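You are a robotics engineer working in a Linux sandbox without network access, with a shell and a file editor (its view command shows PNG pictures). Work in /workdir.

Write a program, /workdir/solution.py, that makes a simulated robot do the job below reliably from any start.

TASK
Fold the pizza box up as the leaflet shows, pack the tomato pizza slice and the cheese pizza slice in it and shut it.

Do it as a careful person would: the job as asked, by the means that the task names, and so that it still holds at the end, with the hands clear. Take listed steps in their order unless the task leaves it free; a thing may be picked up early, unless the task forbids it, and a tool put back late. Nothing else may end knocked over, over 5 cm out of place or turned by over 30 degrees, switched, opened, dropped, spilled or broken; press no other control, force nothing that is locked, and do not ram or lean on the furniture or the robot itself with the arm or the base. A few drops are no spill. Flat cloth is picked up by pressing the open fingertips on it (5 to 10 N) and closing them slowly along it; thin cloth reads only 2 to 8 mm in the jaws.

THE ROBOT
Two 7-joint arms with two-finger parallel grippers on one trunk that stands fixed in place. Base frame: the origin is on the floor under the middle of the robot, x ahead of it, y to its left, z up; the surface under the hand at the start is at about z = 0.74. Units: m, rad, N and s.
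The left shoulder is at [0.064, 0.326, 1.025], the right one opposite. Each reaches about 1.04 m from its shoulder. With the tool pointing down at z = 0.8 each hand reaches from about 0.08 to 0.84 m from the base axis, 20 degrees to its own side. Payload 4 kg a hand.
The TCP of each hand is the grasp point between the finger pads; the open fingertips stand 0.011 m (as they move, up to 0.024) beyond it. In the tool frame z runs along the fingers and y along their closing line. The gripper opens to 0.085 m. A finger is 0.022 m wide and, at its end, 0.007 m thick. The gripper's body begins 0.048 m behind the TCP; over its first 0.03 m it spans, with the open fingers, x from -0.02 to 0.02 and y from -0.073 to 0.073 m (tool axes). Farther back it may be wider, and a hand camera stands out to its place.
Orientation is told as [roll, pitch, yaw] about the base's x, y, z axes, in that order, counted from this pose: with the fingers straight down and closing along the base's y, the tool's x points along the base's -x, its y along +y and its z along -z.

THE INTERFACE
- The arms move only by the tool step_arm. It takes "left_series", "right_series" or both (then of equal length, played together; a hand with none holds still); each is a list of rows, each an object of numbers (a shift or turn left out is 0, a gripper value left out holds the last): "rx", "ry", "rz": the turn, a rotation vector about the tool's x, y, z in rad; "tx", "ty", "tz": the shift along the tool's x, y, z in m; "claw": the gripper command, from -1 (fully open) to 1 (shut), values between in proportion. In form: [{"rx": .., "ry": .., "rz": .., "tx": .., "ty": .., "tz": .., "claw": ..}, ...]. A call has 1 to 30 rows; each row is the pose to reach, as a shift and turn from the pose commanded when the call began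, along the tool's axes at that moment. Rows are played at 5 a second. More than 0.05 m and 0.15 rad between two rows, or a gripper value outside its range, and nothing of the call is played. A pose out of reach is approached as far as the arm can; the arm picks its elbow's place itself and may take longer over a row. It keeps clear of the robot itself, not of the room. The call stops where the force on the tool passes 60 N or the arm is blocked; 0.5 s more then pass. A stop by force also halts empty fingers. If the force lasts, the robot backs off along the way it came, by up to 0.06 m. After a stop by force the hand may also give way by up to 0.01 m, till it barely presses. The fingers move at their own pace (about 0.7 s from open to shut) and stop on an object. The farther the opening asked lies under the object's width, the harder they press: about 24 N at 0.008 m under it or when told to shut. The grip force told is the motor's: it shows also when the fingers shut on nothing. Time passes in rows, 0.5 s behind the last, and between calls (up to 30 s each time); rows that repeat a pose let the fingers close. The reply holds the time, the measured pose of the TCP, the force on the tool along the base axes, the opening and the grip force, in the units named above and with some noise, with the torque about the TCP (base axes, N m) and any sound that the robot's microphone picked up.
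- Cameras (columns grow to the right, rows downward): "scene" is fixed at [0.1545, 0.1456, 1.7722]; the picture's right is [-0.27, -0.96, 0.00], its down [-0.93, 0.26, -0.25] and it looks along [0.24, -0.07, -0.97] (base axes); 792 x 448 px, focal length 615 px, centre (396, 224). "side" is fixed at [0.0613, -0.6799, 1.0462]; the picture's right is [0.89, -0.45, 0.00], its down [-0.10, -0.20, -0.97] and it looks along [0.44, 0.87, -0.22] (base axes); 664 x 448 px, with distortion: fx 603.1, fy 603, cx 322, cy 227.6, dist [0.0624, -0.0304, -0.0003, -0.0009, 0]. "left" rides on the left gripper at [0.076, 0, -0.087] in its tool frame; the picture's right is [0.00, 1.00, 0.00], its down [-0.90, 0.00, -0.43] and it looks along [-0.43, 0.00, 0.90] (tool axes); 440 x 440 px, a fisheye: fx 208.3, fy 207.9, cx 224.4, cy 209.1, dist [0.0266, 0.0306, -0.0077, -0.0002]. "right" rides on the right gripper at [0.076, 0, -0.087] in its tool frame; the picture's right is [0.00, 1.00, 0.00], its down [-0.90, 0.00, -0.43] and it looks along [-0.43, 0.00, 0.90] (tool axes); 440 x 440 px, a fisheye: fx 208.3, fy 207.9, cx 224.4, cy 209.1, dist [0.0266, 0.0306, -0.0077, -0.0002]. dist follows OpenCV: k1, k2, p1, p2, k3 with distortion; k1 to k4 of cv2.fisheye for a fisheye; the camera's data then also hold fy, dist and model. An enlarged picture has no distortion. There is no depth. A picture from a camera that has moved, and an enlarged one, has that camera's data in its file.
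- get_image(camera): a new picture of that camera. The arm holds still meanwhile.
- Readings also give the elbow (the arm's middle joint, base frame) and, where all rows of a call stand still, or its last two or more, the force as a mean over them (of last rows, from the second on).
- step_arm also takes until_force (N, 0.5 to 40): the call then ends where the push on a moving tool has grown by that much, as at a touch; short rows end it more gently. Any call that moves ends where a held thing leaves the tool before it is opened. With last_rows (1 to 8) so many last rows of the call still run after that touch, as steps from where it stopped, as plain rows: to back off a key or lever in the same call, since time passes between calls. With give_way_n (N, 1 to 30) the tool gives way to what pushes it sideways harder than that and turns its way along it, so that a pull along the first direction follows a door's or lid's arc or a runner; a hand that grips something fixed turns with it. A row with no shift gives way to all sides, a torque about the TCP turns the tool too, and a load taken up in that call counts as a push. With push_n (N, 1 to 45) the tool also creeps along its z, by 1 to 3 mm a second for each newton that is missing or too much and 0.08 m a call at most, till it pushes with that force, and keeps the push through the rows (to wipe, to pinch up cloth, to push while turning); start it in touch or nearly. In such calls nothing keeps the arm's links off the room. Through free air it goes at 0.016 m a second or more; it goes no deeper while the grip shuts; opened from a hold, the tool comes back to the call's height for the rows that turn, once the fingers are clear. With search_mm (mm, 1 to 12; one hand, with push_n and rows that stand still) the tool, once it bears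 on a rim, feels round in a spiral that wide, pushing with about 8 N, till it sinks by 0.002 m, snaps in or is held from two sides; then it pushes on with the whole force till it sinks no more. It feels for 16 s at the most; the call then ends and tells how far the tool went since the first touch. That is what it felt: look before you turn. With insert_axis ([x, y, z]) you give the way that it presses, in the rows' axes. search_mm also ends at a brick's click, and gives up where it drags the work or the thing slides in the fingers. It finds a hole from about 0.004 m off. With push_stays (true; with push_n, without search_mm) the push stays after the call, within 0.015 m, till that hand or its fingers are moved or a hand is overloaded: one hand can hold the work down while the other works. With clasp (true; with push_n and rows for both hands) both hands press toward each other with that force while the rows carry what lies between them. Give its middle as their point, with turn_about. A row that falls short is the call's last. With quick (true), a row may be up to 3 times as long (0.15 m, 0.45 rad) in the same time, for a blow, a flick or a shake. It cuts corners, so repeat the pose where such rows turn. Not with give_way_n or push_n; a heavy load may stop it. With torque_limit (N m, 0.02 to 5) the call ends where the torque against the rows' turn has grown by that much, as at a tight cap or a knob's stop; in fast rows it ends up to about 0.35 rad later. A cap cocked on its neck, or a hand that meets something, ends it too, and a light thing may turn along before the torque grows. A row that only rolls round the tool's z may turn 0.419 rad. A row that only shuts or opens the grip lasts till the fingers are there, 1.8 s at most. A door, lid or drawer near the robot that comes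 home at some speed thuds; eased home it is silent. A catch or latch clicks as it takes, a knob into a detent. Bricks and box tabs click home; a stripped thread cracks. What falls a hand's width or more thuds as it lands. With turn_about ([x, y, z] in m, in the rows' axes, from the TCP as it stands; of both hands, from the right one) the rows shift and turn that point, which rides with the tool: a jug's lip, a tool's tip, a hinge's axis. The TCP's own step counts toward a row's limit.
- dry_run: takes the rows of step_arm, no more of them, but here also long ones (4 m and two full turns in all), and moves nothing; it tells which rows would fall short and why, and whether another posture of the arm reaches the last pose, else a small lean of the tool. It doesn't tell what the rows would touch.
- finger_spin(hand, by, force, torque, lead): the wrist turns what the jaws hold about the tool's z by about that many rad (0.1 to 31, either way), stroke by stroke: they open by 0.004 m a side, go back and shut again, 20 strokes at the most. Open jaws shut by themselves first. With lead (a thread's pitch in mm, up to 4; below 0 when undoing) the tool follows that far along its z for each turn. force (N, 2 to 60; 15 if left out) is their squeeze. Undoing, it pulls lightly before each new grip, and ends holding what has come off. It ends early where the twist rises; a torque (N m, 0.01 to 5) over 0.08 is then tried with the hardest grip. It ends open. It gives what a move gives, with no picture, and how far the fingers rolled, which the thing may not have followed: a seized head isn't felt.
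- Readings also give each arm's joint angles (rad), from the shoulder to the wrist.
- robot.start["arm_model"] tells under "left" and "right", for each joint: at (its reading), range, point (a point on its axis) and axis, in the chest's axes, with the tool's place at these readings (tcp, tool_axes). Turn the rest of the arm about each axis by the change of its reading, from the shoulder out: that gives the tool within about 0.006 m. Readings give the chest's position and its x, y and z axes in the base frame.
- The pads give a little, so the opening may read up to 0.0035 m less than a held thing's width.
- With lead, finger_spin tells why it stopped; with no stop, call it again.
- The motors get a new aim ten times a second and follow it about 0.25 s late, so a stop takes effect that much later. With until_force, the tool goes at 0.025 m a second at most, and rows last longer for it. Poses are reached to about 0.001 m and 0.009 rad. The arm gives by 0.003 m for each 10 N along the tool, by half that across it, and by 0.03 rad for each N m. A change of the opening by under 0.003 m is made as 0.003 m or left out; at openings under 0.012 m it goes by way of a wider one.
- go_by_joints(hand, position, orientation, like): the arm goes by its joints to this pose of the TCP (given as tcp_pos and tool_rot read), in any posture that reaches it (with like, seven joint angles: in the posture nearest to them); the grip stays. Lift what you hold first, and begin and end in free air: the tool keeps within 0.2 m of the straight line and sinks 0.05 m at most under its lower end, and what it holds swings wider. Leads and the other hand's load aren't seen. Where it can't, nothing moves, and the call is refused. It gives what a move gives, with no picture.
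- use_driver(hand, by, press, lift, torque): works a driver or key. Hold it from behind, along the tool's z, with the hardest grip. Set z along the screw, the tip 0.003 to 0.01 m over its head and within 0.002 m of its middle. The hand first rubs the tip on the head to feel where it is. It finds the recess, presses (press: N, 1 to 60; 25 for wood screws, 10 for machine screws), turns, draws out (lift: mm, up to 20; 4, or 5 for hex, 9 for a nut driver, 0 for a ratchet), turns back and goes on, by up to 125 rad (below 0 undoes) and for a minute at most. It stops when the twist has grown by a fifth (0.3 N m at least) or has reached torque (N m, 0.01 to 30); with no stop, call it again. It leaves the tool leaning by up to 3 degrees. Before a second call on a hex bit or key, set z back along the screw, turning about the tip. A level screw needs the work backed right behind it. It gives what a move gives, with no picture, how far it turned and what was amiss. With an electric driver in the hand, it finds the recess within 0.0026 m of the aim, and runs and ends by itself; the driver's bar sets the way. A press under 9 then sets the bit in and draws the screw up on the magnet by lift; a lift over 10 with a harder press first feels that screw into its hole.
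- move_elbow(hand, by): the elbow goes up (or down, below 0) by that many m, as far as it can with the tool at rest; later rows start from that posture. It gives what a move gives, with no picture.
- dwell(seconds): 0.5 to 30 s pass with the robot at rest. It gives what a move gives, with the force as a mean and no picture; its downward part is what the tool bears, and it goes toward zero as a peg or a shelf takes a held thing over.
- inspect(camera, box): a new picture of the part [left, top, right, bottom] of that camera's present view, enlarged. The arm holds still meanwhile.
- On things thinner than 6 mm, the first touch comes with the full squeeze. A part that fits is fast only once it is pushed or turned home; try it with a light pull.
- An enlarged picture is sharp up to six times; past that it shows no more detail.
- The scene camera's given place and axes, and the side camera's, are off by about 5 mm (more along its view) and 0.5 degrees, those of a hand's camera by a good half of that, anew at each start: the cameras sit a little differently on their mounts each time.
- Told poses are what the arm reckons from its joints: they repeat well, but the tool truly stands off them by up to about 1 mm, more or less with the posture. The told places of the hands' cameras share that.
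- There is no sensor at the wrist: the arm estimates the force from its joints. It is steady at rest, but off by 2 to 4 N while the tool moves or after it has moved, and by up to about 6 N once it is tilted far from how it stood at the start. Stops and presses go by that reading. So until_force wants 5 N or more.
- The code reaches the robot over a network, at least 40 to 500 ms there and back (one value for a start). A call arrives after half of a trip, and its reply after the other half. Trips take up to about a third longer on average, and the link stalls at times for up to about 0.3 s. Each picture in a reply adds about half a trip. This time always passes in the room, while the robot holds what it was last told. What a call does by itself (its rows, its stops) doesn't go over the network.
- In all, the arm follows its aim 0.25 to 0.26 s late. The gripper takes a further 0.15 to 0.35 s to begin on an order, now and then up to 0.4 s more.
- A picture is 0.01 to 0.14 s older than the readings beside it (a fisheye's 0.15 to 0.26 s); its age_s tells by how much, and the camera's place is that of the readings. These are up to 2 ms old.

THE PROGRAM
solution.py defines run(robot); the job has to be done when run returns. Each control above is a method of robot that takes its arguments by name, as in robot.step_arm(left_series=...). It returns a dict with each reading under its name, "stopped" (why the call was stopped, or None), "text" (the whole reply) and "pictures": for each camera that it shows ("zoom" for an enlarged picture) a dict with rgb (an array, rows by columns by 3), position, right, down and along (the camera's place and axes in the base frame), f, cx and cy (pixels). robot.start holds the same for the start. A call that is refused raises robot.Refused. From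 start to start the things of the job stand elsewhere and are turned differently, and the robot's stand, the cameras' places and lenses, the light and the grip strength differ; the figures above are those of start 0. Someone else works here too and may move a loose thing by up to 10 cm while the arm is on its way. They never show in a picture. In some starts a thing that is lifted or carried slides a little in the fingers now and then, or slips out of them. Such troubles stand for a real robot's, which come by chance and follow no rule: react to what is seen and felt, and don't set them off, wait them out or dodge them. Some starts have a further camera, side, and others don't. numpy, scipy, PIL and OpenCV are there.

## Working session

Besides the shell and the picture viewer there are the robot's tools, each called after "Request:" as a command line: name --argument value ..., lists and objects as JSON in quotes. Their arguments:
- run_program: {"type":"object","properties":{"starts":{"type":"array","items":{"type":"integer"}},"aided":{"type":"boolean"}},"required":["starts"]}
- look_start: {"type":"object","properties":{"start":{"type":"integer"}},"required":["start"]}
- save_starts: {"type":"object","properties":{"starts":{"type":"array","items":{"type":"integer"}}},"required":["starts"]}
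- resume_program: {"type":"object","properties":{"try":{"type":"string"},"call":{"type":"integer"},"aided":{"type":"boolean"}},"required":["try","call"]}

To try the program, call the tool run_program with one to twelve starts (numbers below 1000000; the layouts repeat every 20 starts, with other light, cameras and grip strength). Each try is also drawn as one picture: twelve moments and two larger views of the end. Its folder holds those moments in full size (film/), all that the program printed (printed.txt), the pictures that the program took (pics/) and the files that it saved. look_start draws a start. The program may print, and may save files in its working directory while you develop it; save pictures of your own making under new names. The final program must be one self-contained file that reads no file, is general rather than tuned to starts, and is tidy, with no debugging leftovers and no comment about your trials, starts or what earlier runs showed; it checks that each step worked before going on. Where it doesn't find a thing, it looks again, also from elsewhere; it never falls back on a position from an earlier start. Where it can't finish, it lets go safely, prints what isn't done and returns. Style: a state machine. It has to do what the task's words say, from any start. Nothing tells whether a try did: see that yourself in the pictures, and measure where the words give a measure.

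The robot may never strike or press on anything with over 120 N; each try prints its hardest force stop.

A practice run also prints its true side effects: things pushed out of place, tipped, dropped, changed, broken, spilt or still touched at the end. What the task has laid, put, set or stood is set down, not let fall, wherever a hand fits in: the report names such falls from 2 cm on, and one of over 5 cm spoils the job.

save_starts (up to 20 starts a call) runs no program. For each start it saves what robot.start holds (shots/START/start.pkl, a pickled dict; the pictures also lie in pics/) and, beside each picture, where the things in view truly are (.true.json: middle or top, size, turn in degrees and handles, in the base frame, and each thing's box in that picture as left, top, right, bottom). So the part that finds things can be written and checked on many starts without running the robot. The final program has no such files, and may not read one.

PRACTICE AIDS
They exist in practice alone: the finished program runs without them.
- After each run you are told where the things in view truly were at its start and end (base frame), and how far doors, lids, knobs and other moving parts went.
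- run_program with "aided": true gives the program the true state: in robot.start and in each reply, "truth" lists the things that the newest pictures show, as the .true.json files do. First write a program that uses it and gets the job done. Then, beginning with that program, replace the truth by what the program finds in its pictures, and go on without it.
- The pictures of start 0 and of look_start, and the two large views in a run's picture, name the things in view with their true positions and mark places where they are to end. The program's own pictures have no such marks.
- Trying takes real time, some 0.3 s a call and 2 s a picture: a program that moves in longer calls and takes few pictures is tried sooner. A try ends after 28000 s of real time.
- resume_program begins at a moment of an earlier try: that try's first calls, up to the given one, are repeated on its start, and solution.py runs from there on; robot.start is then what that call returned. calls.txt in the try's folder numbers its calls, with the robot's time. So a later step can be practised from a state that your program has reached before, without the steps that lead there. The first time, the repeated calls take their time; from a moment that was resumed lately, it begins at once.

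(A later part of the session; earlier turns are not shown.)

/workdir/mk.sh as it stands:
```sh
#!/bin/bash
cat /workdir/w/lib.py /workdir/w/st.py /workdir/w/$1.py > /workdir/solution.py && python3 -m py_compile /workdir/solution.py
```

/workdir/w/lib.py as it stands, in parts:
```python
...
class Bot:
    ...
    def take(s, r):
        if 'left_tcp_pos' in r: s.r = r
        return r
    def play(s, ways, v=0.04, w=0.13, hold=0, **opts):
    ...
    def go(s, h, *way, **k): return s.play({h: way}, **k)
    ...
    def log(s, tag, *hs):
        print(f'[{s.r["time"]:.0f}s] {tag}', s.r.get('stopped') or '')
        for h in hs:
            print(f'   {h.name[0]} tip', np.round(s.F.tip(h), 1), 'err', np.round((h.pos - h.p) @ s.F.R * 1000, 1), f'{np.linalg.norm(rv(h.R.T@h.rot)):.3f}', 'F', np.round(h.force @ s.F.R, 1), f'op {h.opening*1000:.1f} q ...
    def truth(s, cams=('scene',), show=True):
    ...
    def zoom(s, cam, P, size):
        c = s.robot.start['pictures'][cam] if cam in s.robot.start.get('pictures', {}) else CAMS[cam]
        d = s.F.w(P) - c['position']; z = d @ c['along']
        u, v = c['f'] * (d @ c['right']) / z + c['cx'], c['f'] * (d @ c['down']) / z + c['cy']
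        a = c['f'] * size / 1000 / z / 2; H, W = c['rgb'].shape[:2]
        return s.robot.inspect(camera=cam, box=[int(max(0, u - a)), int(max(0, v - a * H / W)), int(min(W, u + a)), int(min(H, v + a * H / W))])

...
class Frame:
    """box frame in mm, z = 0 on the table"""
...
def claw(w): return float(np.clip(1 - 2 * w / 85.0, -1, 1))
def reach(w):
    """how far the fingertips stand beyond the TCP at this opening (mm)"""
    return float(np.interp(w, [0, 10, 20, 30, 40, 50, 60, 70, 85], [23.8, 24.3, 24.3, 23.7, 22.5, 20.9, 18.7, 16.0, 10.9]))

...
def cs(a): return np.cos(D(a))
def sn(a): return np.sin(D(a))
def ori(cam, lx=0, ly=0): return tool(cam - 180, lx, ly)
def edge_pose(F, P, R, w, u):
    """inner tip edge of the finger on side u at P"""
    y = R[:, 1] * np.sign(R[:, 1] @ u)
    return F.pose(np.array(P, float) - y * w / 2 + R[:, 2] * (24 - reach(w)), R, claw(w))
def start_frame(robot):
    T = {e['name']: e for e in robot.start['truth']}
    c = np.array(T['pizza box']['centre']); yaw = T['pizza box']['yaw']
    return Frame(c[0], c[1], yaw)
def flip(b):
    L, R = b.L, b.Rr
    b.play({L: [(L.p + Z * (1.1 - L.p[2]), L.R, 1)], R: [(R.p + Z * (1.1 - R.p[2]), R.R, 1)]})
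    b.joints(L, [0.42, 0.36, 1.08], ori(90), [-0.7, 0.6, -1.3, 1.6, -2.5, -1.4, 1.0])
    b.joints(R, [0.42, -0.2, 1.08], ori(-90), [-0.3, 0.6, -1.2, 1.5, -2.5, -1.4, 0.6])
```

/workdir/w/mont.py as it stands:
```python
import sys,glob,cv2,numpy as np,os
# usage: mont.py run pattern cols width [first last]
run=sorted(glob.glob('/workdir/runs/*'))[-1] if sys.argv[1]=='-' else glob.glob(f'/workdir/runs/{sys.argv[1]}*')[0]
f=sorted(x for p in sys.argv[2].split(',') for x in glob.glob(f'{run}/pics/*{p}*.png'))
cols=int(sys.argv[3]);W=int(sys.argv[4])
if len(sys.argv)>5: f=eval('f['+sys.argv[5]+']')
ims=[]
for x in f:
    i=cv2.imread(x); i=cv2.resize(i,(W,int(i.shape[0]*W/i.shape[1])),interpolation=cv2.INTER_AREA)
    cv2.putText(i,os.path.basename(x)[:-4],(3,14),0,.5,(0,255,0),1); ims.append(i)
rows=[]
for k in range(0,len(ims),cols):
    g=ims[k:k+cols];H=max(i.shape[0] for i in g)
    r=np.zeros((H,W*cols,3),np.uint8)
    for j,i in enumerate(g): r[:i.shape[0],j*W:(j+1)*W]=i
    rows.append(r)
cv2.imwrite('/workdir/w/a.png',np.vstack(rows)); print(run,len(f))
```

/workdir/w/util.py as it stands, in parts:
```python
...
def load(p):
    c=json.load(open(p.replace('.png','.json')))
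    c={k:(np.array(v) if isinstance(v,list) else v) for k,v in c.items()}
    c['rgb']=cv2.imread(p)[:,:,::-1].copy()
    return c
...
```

View /workdir/runs/012_start1/film.png

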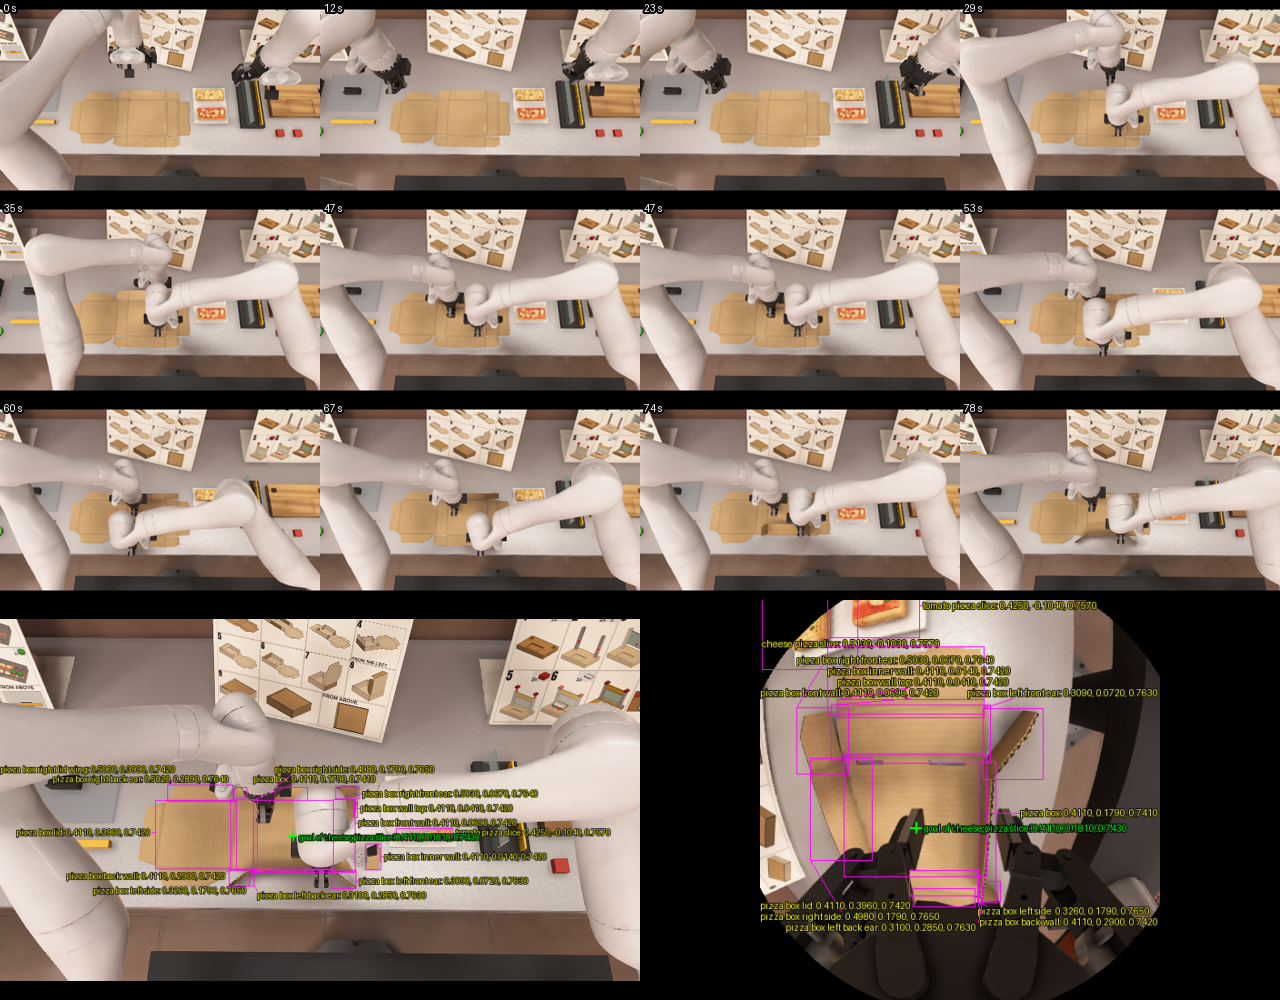

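```bash
cd /workdir && python3 w/mont.py 002 zoom 3 640
```

```text
/workdir/runs/002_start0 10
```

View /workdir/w/a.png

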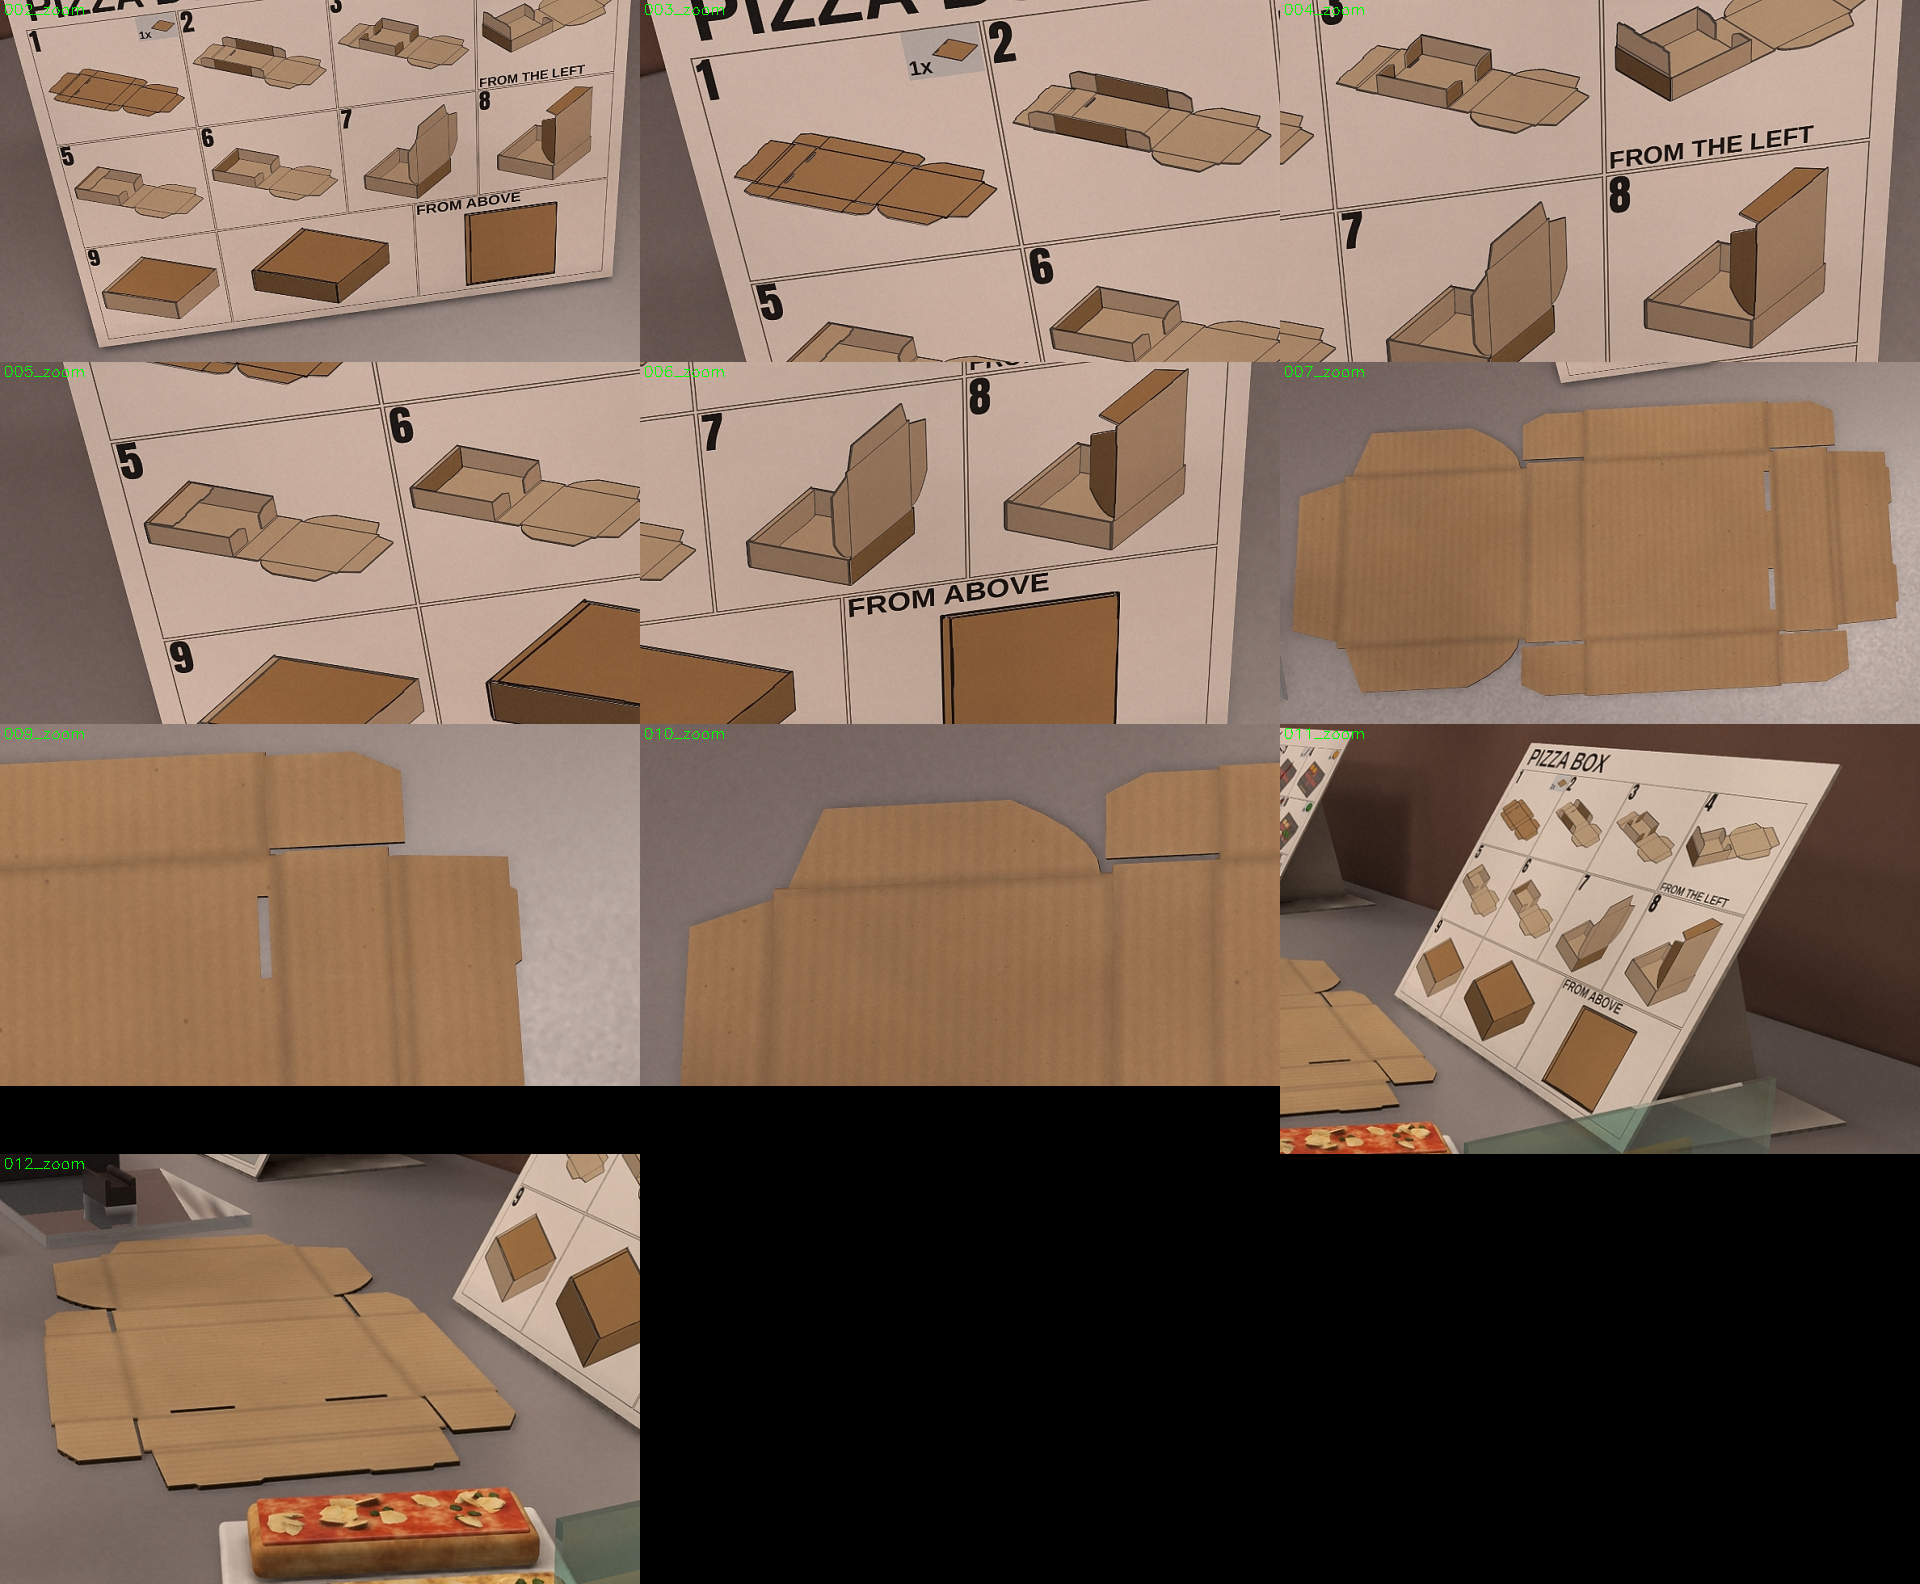

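```bash
cd /workdir && cat > w/lay.py <<'E'
import json,numpy as np
def things(s):
    names={}
    for c in ['scene','left','right','side']:
        try: d=json.load(open(f'/workdir/shots/{s}/pics/000_{c}.true.json'))
        except FileNotFoundError: continue
        for e in d['things']: names[e['name']]=e
    return names
def pose(names):
    b=names['pizza box']; c=np.array(b['centre']); a=np.radians(b['yaw'])
    far=[names[n] for n in ('pizza box lid flap','pizza box lid') if n in names]
    if far:
        v=np.array(far[0]['centre'])-c; a=np.arctan2(v[1],v[0])-np.pi/2
    return c[0],c[1],np.degrees(a)
if __name__=='__main__':
  for s in range(20):
    n=things(s); x,y,yaw=pose(n); a=np.radians(yaw)
    R=np.array([[np.cos(a),-np.sin(a)],[np.sin(a),np.cos(a)]])
    B=lambda p:np.round((np.array(p[:2])-[x,y])@R*1000).astype(int)
    W=lambda P:np.round(R@P/1000+[x,y],2)
    bd=n['pizza board']; ba=np.radians(bd['yaw']-yaw); Rb=np.array([[np.cos(ba),-np.sin(ba)],[np.sin(ba),np.cos(ba)]])
    cor=np.array([[1,1],[1,-1],[-1,1],[-1,-1]])*np.array(bd['size'][:2])*500@Rb.T+B(bd['centre'])
    lf=n.get('leaflet')
    oth={k:B(e['centre']).tolist() for k,e in n.items() if 'pizza' not in k and 'centre' in e and k not in('leaflet','yellow sign','pane holder') and np.linalg.norm(B(e['centre'])-[0,100])<450}
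    print(s,f'{x:.3f} {y:.3f} {yaw:5.1f}','nb',W([-128,115]),'nw',W([-130,230]),'board',B(bd['centre']),f"{(bd['yaw']-yaw+90)%180-90:.0f}",'maxY',cor[:,1].max().round(),'leaf',lf and (B(lf['centre']).tolist(),round(lf['yaw']-yaw)),oth)
E
python3 w/lay.py; python3 -c "
import pickle,numpy as np
d=pickle.load(open('/workdir/shots/1/start.pkl','rb'))
np.set_printoptions(precision=3,suppress=True)
for k,v in d['arm_model']['left'].items(): print(k,np.array(v))
print(d.keys())
"
```

```text
0 0.419 0.177 -13.7 nb [0.32 0.32] nw [0.35 0.43] board [   7 -339] -6 maxY -246.0 leaf ([272, -96], -84) {}
1 0.409 0.178   0.0 nb [0.28 0.29] nw [0.28 0.41] board [  60 -281] -89 maxY -205.0 leaf ([374, -22], -104) {}
2 0.502 0.111 -19.2 nb [0.42 0.26] nw [0.45 0.37] board [  49 -312] -63 maxY -206.0 leaf None {}
3 0.425 0.212  29.0 nb [0.26 0.25] nw [0.2  0.35] board [-200 -233] 65 maxY -129.0 leaf None {}
4 0.462 0.139  27.0 nb [0.3  0.18] nw [0.24 0.28] board [-131 -264] -45 maxY -151.0 leaf ([292, -97], -122) {}
5 0.351 0.188   0.5 nb [0.22 0.3 ] nw [0.22 0.42] board [ 212 -277] -80 maxY -188.0 leaf ([388, 98], -96) {}
6 0.330 0.156  -1.1 nb [0.2  0.27] nw [0.2  0.39] board [ 209 -271] 89 maxY -195.0 leaf ([411, 71], -95) {}
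7 0.386 0.113  19.0 nb [0.23 0.18] nw [0.19 0.29] board [  10 -338] -85 maxY -256.0 leaf None {}
8 0.469 0.232   5.1 nb [0.33 0.34] nw [0.32 0.45] board [ -94 -323] 64 maxY -218.0 leaf None {}
9 0.411 0.184  -1.0 nb [0.29 0.3 ] nw [0.29 0.42] board [  70 -340] 68 maxY -239.0 leaf ([304, -140], -87) {}
10 0.438 0.165  -4.0 nb [0.32 0.29] nw [0.32 0.4 ] board [  -3 -323] -87 maxY -244.0 leaf None {}
11 0.353 0.119  11.0 nb [0.21 0.21] nw [0.18 0.32] board [ 117 -283] 7 maxY -189.0 leaf ([382, 77], -82) {}
12 0.457 0.142  26.0 nb [0.29 0.19] nw [0.24 0.29] board [-121 -280] 51 maxY -168.0 leaf ([326, -77], -120) {}
13 0.428 0.220  26.7 nb [0.26 0.27] nw [0.21 0.37] board [ -30 -283] -89 maxY -206.0 leaf None {}
14 0.450 0.116  -5.6 nb [0.33 0.24] nw [0.34 0.36] board [  54 -311] 75 maxY -216.0 leaf None {}
15 0.502 0.209  23.1 nb [0.34 0.26] nw [0.29 0.37] board [-140 -290] 61 maxY -183.0 leaf None {}
16 0.444 0.233 -10.6 nb [0.34 0.37] nw [0.36 0.48] board [  32 -333] -87 maxY -254.0 leaf None {}
17 0.329 0.156 -10.0 nb [0.22 0.29] nw [0.24 0.41] board [ 172 -298] -85 maxY -216.0 leaf ([344, 182], -61) {}
18 0.385 0.191  -5.2 nb [0.27 0.32] nw [0.28 0.43] board [ 168 -280] -9 maxY -185.0 leaf None {}
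19 0.346 0.168 -15.0 nb [0.25 0.31] nw [0.28 0.42] board [ 152 -283] -65 maxY -179.0 leaf None {}
at [-0.124  0.44  -0.618  1.392  0.254  1.39   2.647]
range [[-3.054  3.054]
 [-2.199  2.199]
 [-3.054  3.054]
 [ 0.035  2.531]
 [-3.054  3.054]
 [-2.042  2.042]
 [-3.054  3.054]]
point [[ 0.06   0.33  -0.128]
 [ 0.059  0.335  0.   ]
 [ 0.147  0.353  0.19 ]
 [ 0.234  0.358  0.382]
 [ 0.411  0.255  0.346]
 [ 0.503  0.206  0.327]
 [ 0.503  0.206  0.16 ]]
axis [[ 0.     0.    -1.   ]
 [-0.124  0.992  0.   ]
 [ 0.422  0.053  0.905]
 [ 0.42   0.874 -0.247]
 [ 0.866 -0.467 -0.18 ]
 [ 0.475  0.88   0.   ]
 [ 0.     0.    -1.   ]]
slides [False False False False False False False]
tcp [0.503 0.206 0.018]
tool_axes [[-1.  0. -0.]
 [ 0.  1.  0.]
 [ 0.  0. -1.]]
dict_keys(['stopped', 'text', 'time', 'left_tcp_pos', 'left_tool_rot', 'left_wrist_force', 'left_ft_torque', 'left_opening', 'left_gripper_force', 'left_joint angles', 'left_elbow', 'right_tcp_pos', 'right_tool_rot', 'right_wrist_force', 'right_ft_torque', 'right_opening', 'right_gripper_force', 'right_joint angles', 'right_elbow', 'chest position', 'chest axes', 'pictures', 'arm_model'])
```

```bash
cd /workdir && cat >> w/lib.py <<'E'
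def tip_pose(F, P, R, w):
    """the middle between the two fingertips at P"""
    return F.pose(np.array(P, float) + R[:, 2] * (24 - reach(w)), R, claw(w))
def reframe(b, cams=('side',)):
    T = b.truth(cams)
    if 'pizza box' not in T: T = b.truth(('scene', 'left', 'right'))
    c = np.array(T['pizza box']['centre']); b.F = Frame(c[0], c[1], T['pizza box']['yaw'])
    return b.F
E
cat > w/st.py <<'E'
def hold(b, h, P, R, depth=16, w=0):
    F = b.F
    b.go(h, tip_pose(F, [P[0], P[1], 12], R, w))
    b.go(h, tip_pose(F, [P[0], P[1], 3 - depth], R, w), v=0.005)
    b.log('hold', h)
def unhold(b, h, z=80):
    b.go(h, (h.p + Z * 0.02, h.R), (np.r_[h.p[:2], 0.74 + (z + 24) / 1000], h.R))

def fold_side(b, h, cam, sg, y1, y2, top, dwell=0):
    F = b.F; u = X * sg; R = ori(cam, 6 * sg); w = 50
    P = lambda d, z, y: edge_pose(F, [sg * (81.5 + d), y, z], R, w, u)
    b.go(h, P(54, 70, y1))
    for k in range(3):
        b.go(h, P(54, 8, y1)); b.go(h, P(53, -1.8, y1), P(33, -1.8, y1), v=.004)
        b.go(h, *[P(34 * cs(t), 45 * sn(t) - 2, y1) for t in range(4, 37, 4)])
        e = (h.pos - h.p) @ F.R @ u * 1000
        b.log('arc', h)
        b.go(h, P(54, 26, y1))
        if e > 3: break
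    b.go(h, P(54, 12, y2)); b.go(h, P(53, 1.5, y2), P(40, 1.5, y2), v=.005)
    arc = lambda t: P((40 - min(t, 90) / 30) * cs(t) + 1.5 * sn(t), 1.5 + (40 - min(t, 90) / 30) * sn(t) + 1.5 * (t > 120), y2)
    b.go(h, *[arc(t) for t in np.linspace(6, top, 28)], hold=2); b.log('pressed', h)
    if dwell: b.take(b.robot.dwell(seconds=dwell))
    b.truth(('side',))
    b.go(h, *[arc(t) for t in np.linspace(top, 85, 6)[1:]], P(8, 70, y2)); b.truth(('side',))

def fold_ear(b, h, cam, sx, sy, shut=18, dwell=0, z=18):
    F = b.F; R = ori(cam)
    P = lambda a, c, w, zz=z: tip_pose(F, [sx * (81.5 - a), sy * (83.2 + c), zz], R, w)
    b.go(h, P(-45, 30, 0, 75), hold=1)
    b.go(h, P(-45, 30, 0), v=.02)
    b.go(h, P(15, 30, 0), P(22, 22, 0), v=.008); b.log('swept', h)
    b.go(h, *[P(32 - w / 2, 20, w) for w in (20, 40, 57)], hold=3)
    b.go(h, P(3.5, -25, 57), v=.008); b.log('in', h); b.truth(('side',))
    b.go(h, *[P(3, -25, w) for w in np.linspace(57, shut, 5)], hold=4); b.log('pinched', h)
    if dwell: b.take(b.robot.dwell(seconds=dwell))
    b.truth(('side',)); b.zoom('scene', [sx * 70, sy * 83, 30], 200); b.zoom('side', [sx * 70, sy * 83, 30], 200)
    b.go(h, P(3.5, -25, 57), hold=3)
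    b.go(h, P(3.5, 20, 57), P(3.5, 20, 57, 75), v=.015); b.truth(('side',))
E
cat > w/e4.py <<'E'
def run(robot):
    b = Bot(robot); L, R = b.L, b.Rr
    F = b.F = start_frame(robot)
    flip(b)
    b.play({R: [F.pose([-40, -50, 120], ori(-90), 1)], L: [F.pose([130, -20, 120], ori(90), claw(50))]})
    hold(b, R, [-40, -50], ori(-90), 18)
    fold_side(b, L, 90, 1, -50, 60, 162, 30)
    b.go(R, F.pose([-40, -50, 70], ori(-90), 1))
    b.play({R: [F.pose([-120, 0, 80], ori(-90), claw(50))], L: [F.pose([40, 50, 70], ori(90), 1)]})
    F = reframe(b)
    hold(b, L, [40, 50], ori(90), 16)
    fold_side(b, R, -90, -1, 50, -60, 168, 30)
    unhold(b, L); F = reframe(b)
    b.play({R: [F.pose([-120, -110, 80], ori(-90), 1)], L: [F.pose([0, 60, 80], ori(90), claw(60))]})
    hold(b, L, [0, 60], ori(90), 10, 60)
    fold_ear(b, R, -90, -1, -1, 18, 0)
    fold_ear(b, R, -90, 1, -1, 18, 15)
    unhold(b, L); F = reframe(b)
E
./mk.sh e4
```

```text
(no output)
```

Request:
run_program --starts '[1]' --aided true

```text
start 1: the program ran to its end; ended at 194 s after 69 calls; force stops 0; side effects: none; picture: runs/014_start1/film.png
truly, at the start (base frame, m): pizza box middle [0.409, 0.178, 0.741], turned 0.0 degrees; tomato pizza slice middle [0.425, -0.104, 0.757], turned 1.0 degrees; pizza box inside top [0.409, 0.18, 0.743], turned 0.0 degrees; cheese pizza slice middle [0.513, -0.103, 0.757], turned 1.0 degrees; clear pane middle [0.473, -0.25, 0.794], turned 0.0 degrees; pizza box right side middle [0.515, 0.177, 0.741], turned to 0.0 degrees (shut 90.0, open 0.0); pizza box right back ear middle [0.516, 0.288, 0.741], turned to 0.0 degrees (shut 90.0, open 0.0); pizza box back wall middle [0.41, 0.289, 0.741], turned to -0.0 degrees (shut 90.0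, open 0.0); pizza box right front ear middle [0.514, 0.065, 0.741], turned to -0.0 degrees (shut 90.0, open 0.0); pizza board middle [0.469, -0.103, 0.744], turned -89.0 degrees; pizza box front wall middle [0.408, 0.068, 0.741], turned to -0.0 degrees (shut 90.0, open 0.0); yellow sign middle [0.473, -0.31, 0.765], turned 0.0 degrees; pane holder middle [0.473, -0.28, 0.752], turned 0.0 degrees; leaflet middle [0.783, 0.156, 0.873], turned -104.0 degrees; pizza box wall top middle [0.408, 0.04, 0.741], turned to 0.0 degrees (shut 90.0, open 0.0); pizza box right lid wing middle [0.507, 0.397, 0.741], turned to 0.0 degrees (shut 90.0, open 0.0)
truly, at the end (base frame, m): pizza box middle [0.412, 0.182, 0.741], turned 0.0 degrees; tomato pizza slice middle [0.425, -0.104, 0.757], turned 1.0 degrees; pizza box inside top [0.412, 0.184, 0.743], turned 0.0 degrees; cheese pizza slice middle [0.513, -0.103, 0.757], turned 1.0 degrees; pizza box right front ear middle [0.466, 0.101, 0.768], turned to 94.9 degrees (shut 90.0, open 0.0); pizza box back wall middle [0.411, 0.293, 0.742], turned to 0.2 degrees (shut 90.0, open 0.0); pizza box left side middle [0.332, 0.182, 0.766], turned to 94.2 degrees (shut 90.0, open 0.0); pizza box right side middle [0.495, 0.182, 0.766], turned to 85.3 degrees (shut 90.0, open 0.0); pizza box front wall middle [0.412, 0.071, 0.742], turned to -0.0 degrees (shut 90.0, open 0.0); pizza box left back ear middle [0.315, 0.286, 0.767], turned to -37.6 degrees (shut 90.0, open 0.0); pizza box right back ear middle [0.501, 0.291, 0.765], turned to -13.1 degrees (shut 90.0, open 0.0); pizza box wall top middle [0.412, 0.044, 0.742], turned to 0.5 degrees (shut 90.0, open 0.0); pizza box inner wall middle [0.412, 0.017, 0.742], turned to 0.7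 degrees (shut 90.0, open 0.0); pizza box left front ear middle [0.332, 0.069, 0.765], turned to 0.7 degrees (shut 90.0, open 0.0); pizza box lid middle [0.411, 0.398, 0.742], turned to -0.3 degrees (shut 90.0, open 0.0); pizza board middle [0.469, -0.103, 0.744], turned -89.0 degrees
truly, parts that move: pizza box right side turns from 90 (shut) to 0 (open) degrees: 0 at the start, 0 to 146.6 on the way, 85.3 at the end; pizza box right back ear turns from 90 (shut) to 0 (open) degrees: 0 at the start, -27.9 to 0 on the way, -13.1 at the end; pizza box back wall turns from 90 (shut) to 0 (open) degrees: -0 at the start, -0 to 2.6 on the way, 0.2 at the end; pizza box right front ear turns from 90 (shut) to 0 (open) degrees: -0 at the start, -27.9 to 158.9 on the way, 94.9 at the end; pizza box front wall turns from 90 (shut) to 0 (open) degrees: -0 at the start, -10.7 to 1.1 on the way, -0 at the end; pizza box wall top turns from 90 (shut) to 0 (open) degrees: 0 at the start, -0.1 to 4.7 on the way, 0.5 at the end; pizza box right lid wing turns from 90 (shut) to 0 (open) degrees: 0 at the start, 0 to 0 on the way, -0 at the end; pizza box inner wall turns from 90 (shut) to 0 (open) degrees: 0 at the start, 0 to 3.7 on the way, 0.7 at the end
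1.5] err [ 5.5 -1.3  7.6] 0.025 F [ 3.9  0.3 11.3] op 50.8 q [-0.4  0.9 -0.9  1.9 -2.3 -0.9  0.5]
   TRUTH ([0.408, 0.182, 0.741], 0.0, 0) rbe=-28 rfe=-28 rs=147
   TRUTH ([0.408, 0.182, 0.741], 0.0, 0) rbe=-13 rfe=-13 rs=88
   TRUTH ([0.408, 0.181, 0.741], 0.0, 0) rbe=-13 rfe=-13 rs=88
[87s] hold 
   l tip [40.2 49.7  2.2] err [ 0.1 -0.3 15.4] 0.006 F [-8.6  6.1 36.6] op 0.0 q [-0.3  0.9 -0.9  2.  -2.1 -0.8  0.4]
[94s] arc 
   r tip [-93.9  50.8  21.7] err [-9.7  0.7 -2.2] 0.019 F [-9.2  1.3  0.2] op 50.8 q [ 0.8  1.1 -0.8  1.2 -2.3 -1.2 -0.1]
[105s] pressed 
   r tip [-25.1 -58.   19.3] err [-4.3  1.9  9.1] 0.019 F [-7.  -4.5 18.1] op 51.6 q [ 0.6  1.  -0.8  1.5 -2.2 -1.  -0.1]
   TRUTH ([0.412, 0.18, 0.741], 0.0, 0) lbe=-67 lfe=-67 ls=157 rbe=-13 rfe=-13 rs=88
   TRUTH ([0.412, 0.18, 0.741], 0.0, 0) lbe=-38 lfe=-38 ls=94 rbe=-13 rfe=-13 rs=88
   TRUTH ([0.41, 0.18, 0.742], 0.0, 0) lbe=-38 lfe=-38 ls=94 rbe=-13 rfe=-13 rs=87
[144s] hold 
   l tip [ 0.3 60.3 -2.3] err [ 0.3  0.2 10. ] 0.004 F [-3.8  3.2 24.4] op 60.0 q [-0.3  0.8 -0.8  2.1 -2.1 -0.7  0.3]
[150s] swept 
   r tip [ -63.7 -112.1   19.8] err [-4.  -6.7  2. ] 0.014 F [ -8.3 -12.8   9.5] op 0.0 q [ 0.5  1.  -0.9  1.6 -2.3 -1.  -0.1]
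[153s] in 
   r tip [-78.4 -58.8  14.4] err [-0.4 -0.6  1. ] 0.003 F [-1.9 -1.5  2.6] op 58.4 q [ 0.6  1.  -0.8  1.5 -2.3 -1.  -0.1]
   TRUTH ([0.42, 0.184, 0.741], 3.0, 0) fw=1 iw=1 lbe=-38 lfe=-2 ls=134 rbe=-13 rfe=-13 rs=87
[156s] pinched 
   r tip [-78.  -57.6  18.5] err [0.5 0.6 0.2] 0.004 F [ 0.7  0.4 -0.3] op 18.4 q [ 0.6  1.  -0.8  1.5 -2.3 -1.  -0.1]
   TRUTH ([0.42, 0.184, 0.741], 3.0, 0) fw=1 iw=1 lbe=-38 lfe=-2 ls=124 rbe=-13 rfe=-13 rs=87
   TRUTH ([0.42, 0.183, 0.741], 3.0, 0) iw=1 lbe=-38 lfe=1 ls=126 rbe=-13 rs=87
[167s] swept 
   r tip [  60.2 -105.3   18.3] err [ 0.7 -0.1  0.5] 0.002 F [ 2.  -0.1  0.7] op 0.0 q [ 0.4  1.1 -0.9  1.3 -2.3 -1.1  0.2]
[170s] in 
   r tip [ 78.1 -58.1  13.7] err [0.1 0.1 0.3] 0.005 F [0.5 1.1 0.8] op 57.6 q [ 0.5  1.2 -0.9  1.1 -2.3 -1.2  0.3]
   TRUTH ([0.412, 0.182, 0.741], 0.0, 0) iw=1 lbe=-38 lfe=1 ls=94 rbe=-13 rfe=136 rs=87
[173s] pinched 
   r tip [ 79.  -59.   18.7] err [ 0.5 -0.8  0.4] 0.004 F [0.1 1.6 1.8] op 18.0 q [ 0.5  1.2 -0.9  1.1 -2.3 -1.2  0.3]
   TRUTH ([0.412, 0.182, 0.741], 0.0, 0) iw=1 lbe=-38 lfe=1 ls=94 rbe=-13 rfe=159 rs=86
   TRUTH ([0.412, 0.182, 0.741], 0.0, 0) iw=1 lbe=-38 lfe=1 ls=94 rbe=-13 rfe=95 rs=85
   TRUTH ([0.412, 0.182, 0.741], 0.0, 0) iw=1 lbe=-38 lfe=1 ls=94 rbe=-13 rfe=95 rs=85
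```

```bash
cd /workdir && python3 w/mont.py - zoom 2 700; cat runs/014_start1/calls.txt | tr '\n' ';'
```

```text
/workdir/runs/014_start1 4
1 1.5 s step_arm;2 12.0 s go_by_joints;3 22.8 s go_by_joints;4 25.6 s step_arm;5 26.9 s step_arm;6 28.7 s step_arm;7 29.8 s step_arm;8 30.9 s step_arm;9 33.1 s step_arm;10 35.6 s step_arm;11 36.5 s step_arm;12 38.5 s step_arm;13 40.3 s step_arm;14 46.9 s step_arm;15 77.5 s dwell;16 77.7 s get_image;17 80.3 s step_arm;18 80.4 s get_image;19 81.7 s step_arm;20 84.2 s step_arm;21 84.3 s get_image;22 85.5 s step_arm;23 87.1 s step_arm;24 88.1 s step_arm;25 89.1 s step_arm;26 91.3 s step_arm;27 93.8 s step_arm;28 94.7 s step_arm;29 96.7 s step_arm;30 98.5 s step_arm;31 105.1 s step_arm;32 135.7 s dwell;33 135.8 s get_image;34 137.9 s step_arm;35 138.0 s get_image;36 139.3 s step_arm;37 139.4 s get_image;38 141.0 s step_arm;39 142.0 s step_arm;40 144.0 s step_arm;41 145.0 s step_arm;42 146.9 s step_arm;43 149.6 s step_arm;44 151.4 s step_arm;45 153.2 s step_arm;46 153.3 s get_image;47 156.3 s step_arm;48 156.4 s get_image;49 156.6 s inspect;50 156.8 s inspect;51 158.3 s step_arm;52 160.5 s step_arm;53 160.6 s get_image;54 162.7 s step_arm;55 163.9 s step_arm;56 166.6 s step_arm;57 168.5 s step_arm;58 170.3 s step_arm;59 170.4 s get_image;60 173.1 s step_arm;61 188.7 s dwell;62 188.9 s get_image;63 189.1 s inspect;64 189.2 s inspect;65 190.7 s step_arm;66 192.7 s step_arm;67 192.8 s get_image;68 193.9 s step_arm;69 194.1 s get_image;
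```

View /workdir/w/a.png

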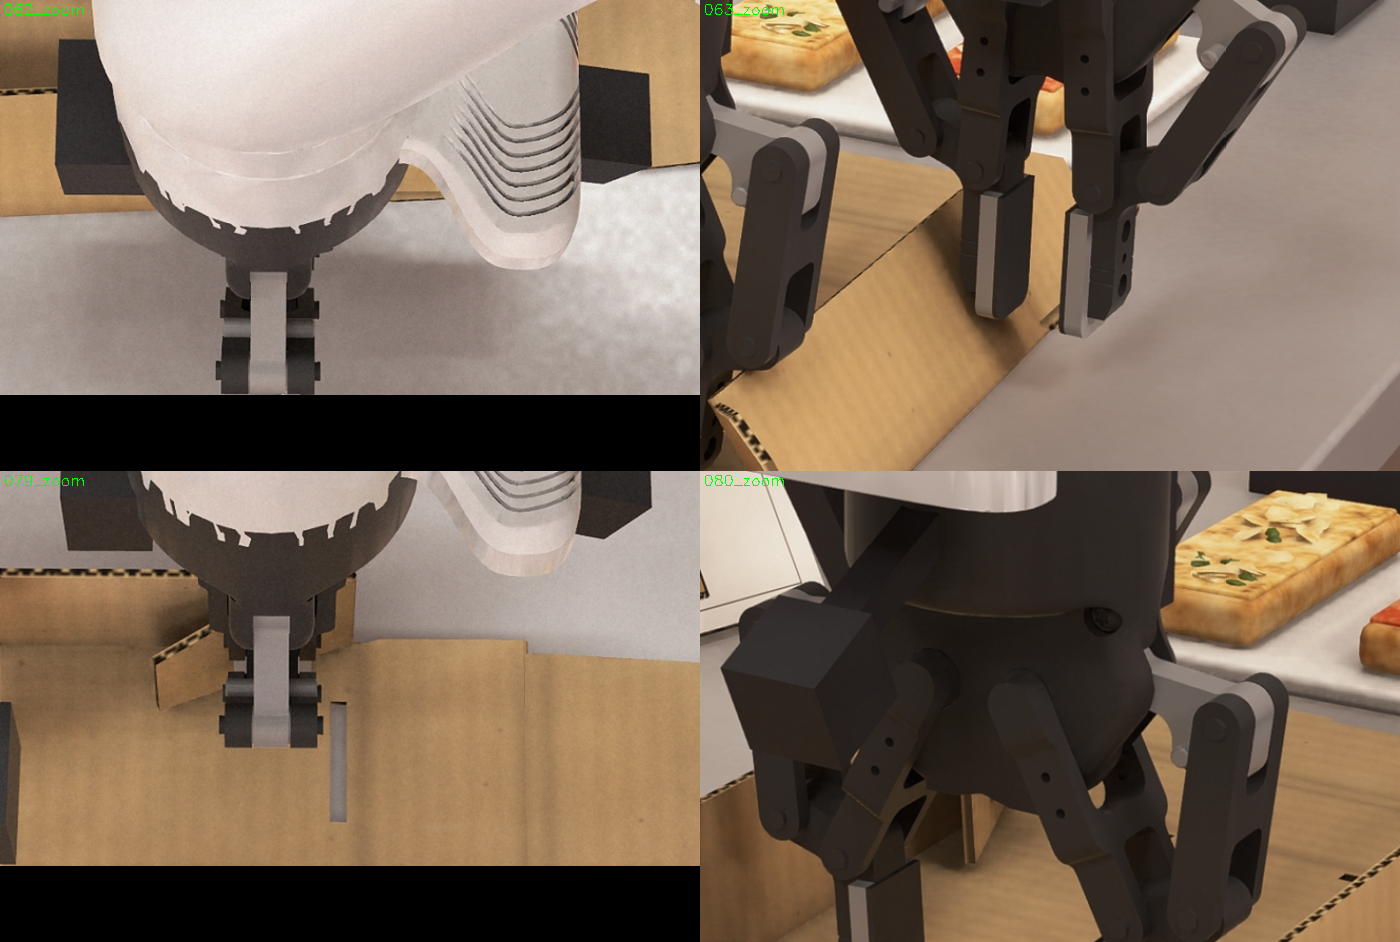

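```bash
cd /workdir
python3 - <<'E'
s=open('/workdir/w/st.py').read()
s=s[:s.index('def fold_ear')]
s+='''def fold_ear(b, h, cam, sx, sy, shut=22, dwell=10, z=8):
    F = b.F; w = 57; u = X * sx
    R0, R1 = ori(cam), ori(cam, 4 * sx)
    O = lambda a, c, zz=z: edge_pose(F, [sx * (81.5 - a), sy * (83.2 + c + 11), zz], R1, w, u)
    P = lambda a, c, w, zz=15: tip_pose(F, [sx * (81.5 - a), sy * (83.2 + c + 11), zz], R0, w)
    b.go(h, O(-24, 25, 70), hold=1)
    b.go(h, O(-24, 25), v=.02)
    b.go(h, O(25, 25), O(38, 15), O(42, -6), v=.008, hold=1); b.log('swept', h); b.truth(('side',))
    b.go(h, O(42, 38), O(42, 38, 68), P(3.5, 45, w, 68), P(3.5, 45, w), v=.02)
    b.go(h, P(3.5, -36, w), v=.01); b.log('in', h)
    b.go(h, *[P(3, -36, w) for w in np.linspace(57, shut, 5)], hold=4); b.log('pinched', h)
    if dwell: b.take(b.robot.dwell(seconds=dwell))
    b.truth(('side',))
    b.go(h, P(3.5, -36, 57), hold=3)
    b.go(h, P(3.5, 15, 57), P(3.5, 15, 57, 75), v=.015); b.truth(('side',))
'''
open('/workdir/w/st.py','w').write(s)
E
cat > w/e4.py <<'E'
def run(robot):
    b = Bot(robot); L, R = b.L, b.Rr
    F = b.F = start_frame(robot)
    flip(b)
    b.play({R: [F.pose([-40, -50, 120], ori(-90), 1)], L: [F.pose([130, -20, 120], ori(90), claw(50))]})
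    hold(b, R, [-40, -50], ori(-90), 18)
    fold_side(b, L, 90, 1, -50, 60, 148, 30)
    b.go(R, F.pose([-40, -50, 70], ori(-90), 1))
    b.play({R: [F.pose([-120, 0, 80], ori(-90), claw(50))], L: [F.pose([40, 50, 70], ori(90), 1)]})
    F = reframe(b)
    hold(b, L, [40, 50], ori(90), 16)
    fold_side(b, R, -90, -1, 50, -60, 148, 30)
    unhold(b, L); F = reframe(b)
    b.play({R: [F.pose([-100, -110, 80], ori(-90), claw(57))], L: [F.pose([0, 60, 80], ori(90), claw(60))]})
    hold(b, L, [0, 60], ori(90), 10, 60)
    fold_ear(b, R, -90, -1, -1)
    fold_ear(b, R, -90, 1, -1)
    unhold(b, L); F = reframe(b)
    b.play({L: [F.pose([100, 110, 80], ori(90), claw(57))], R: [F.pose([0, -58, 80], ori(-90), claw(60))]})
    hold(b, R, [0, -58], ori(-90), 10, 60)
    fold_ear(b, L, 90, 1, 1, 24)
    fold_ear(b, L, 90, -1, 1, 24)
    unhold(b, R); F = reframe(b)
E
./mk.sh e4
```

```text
(no output)
```

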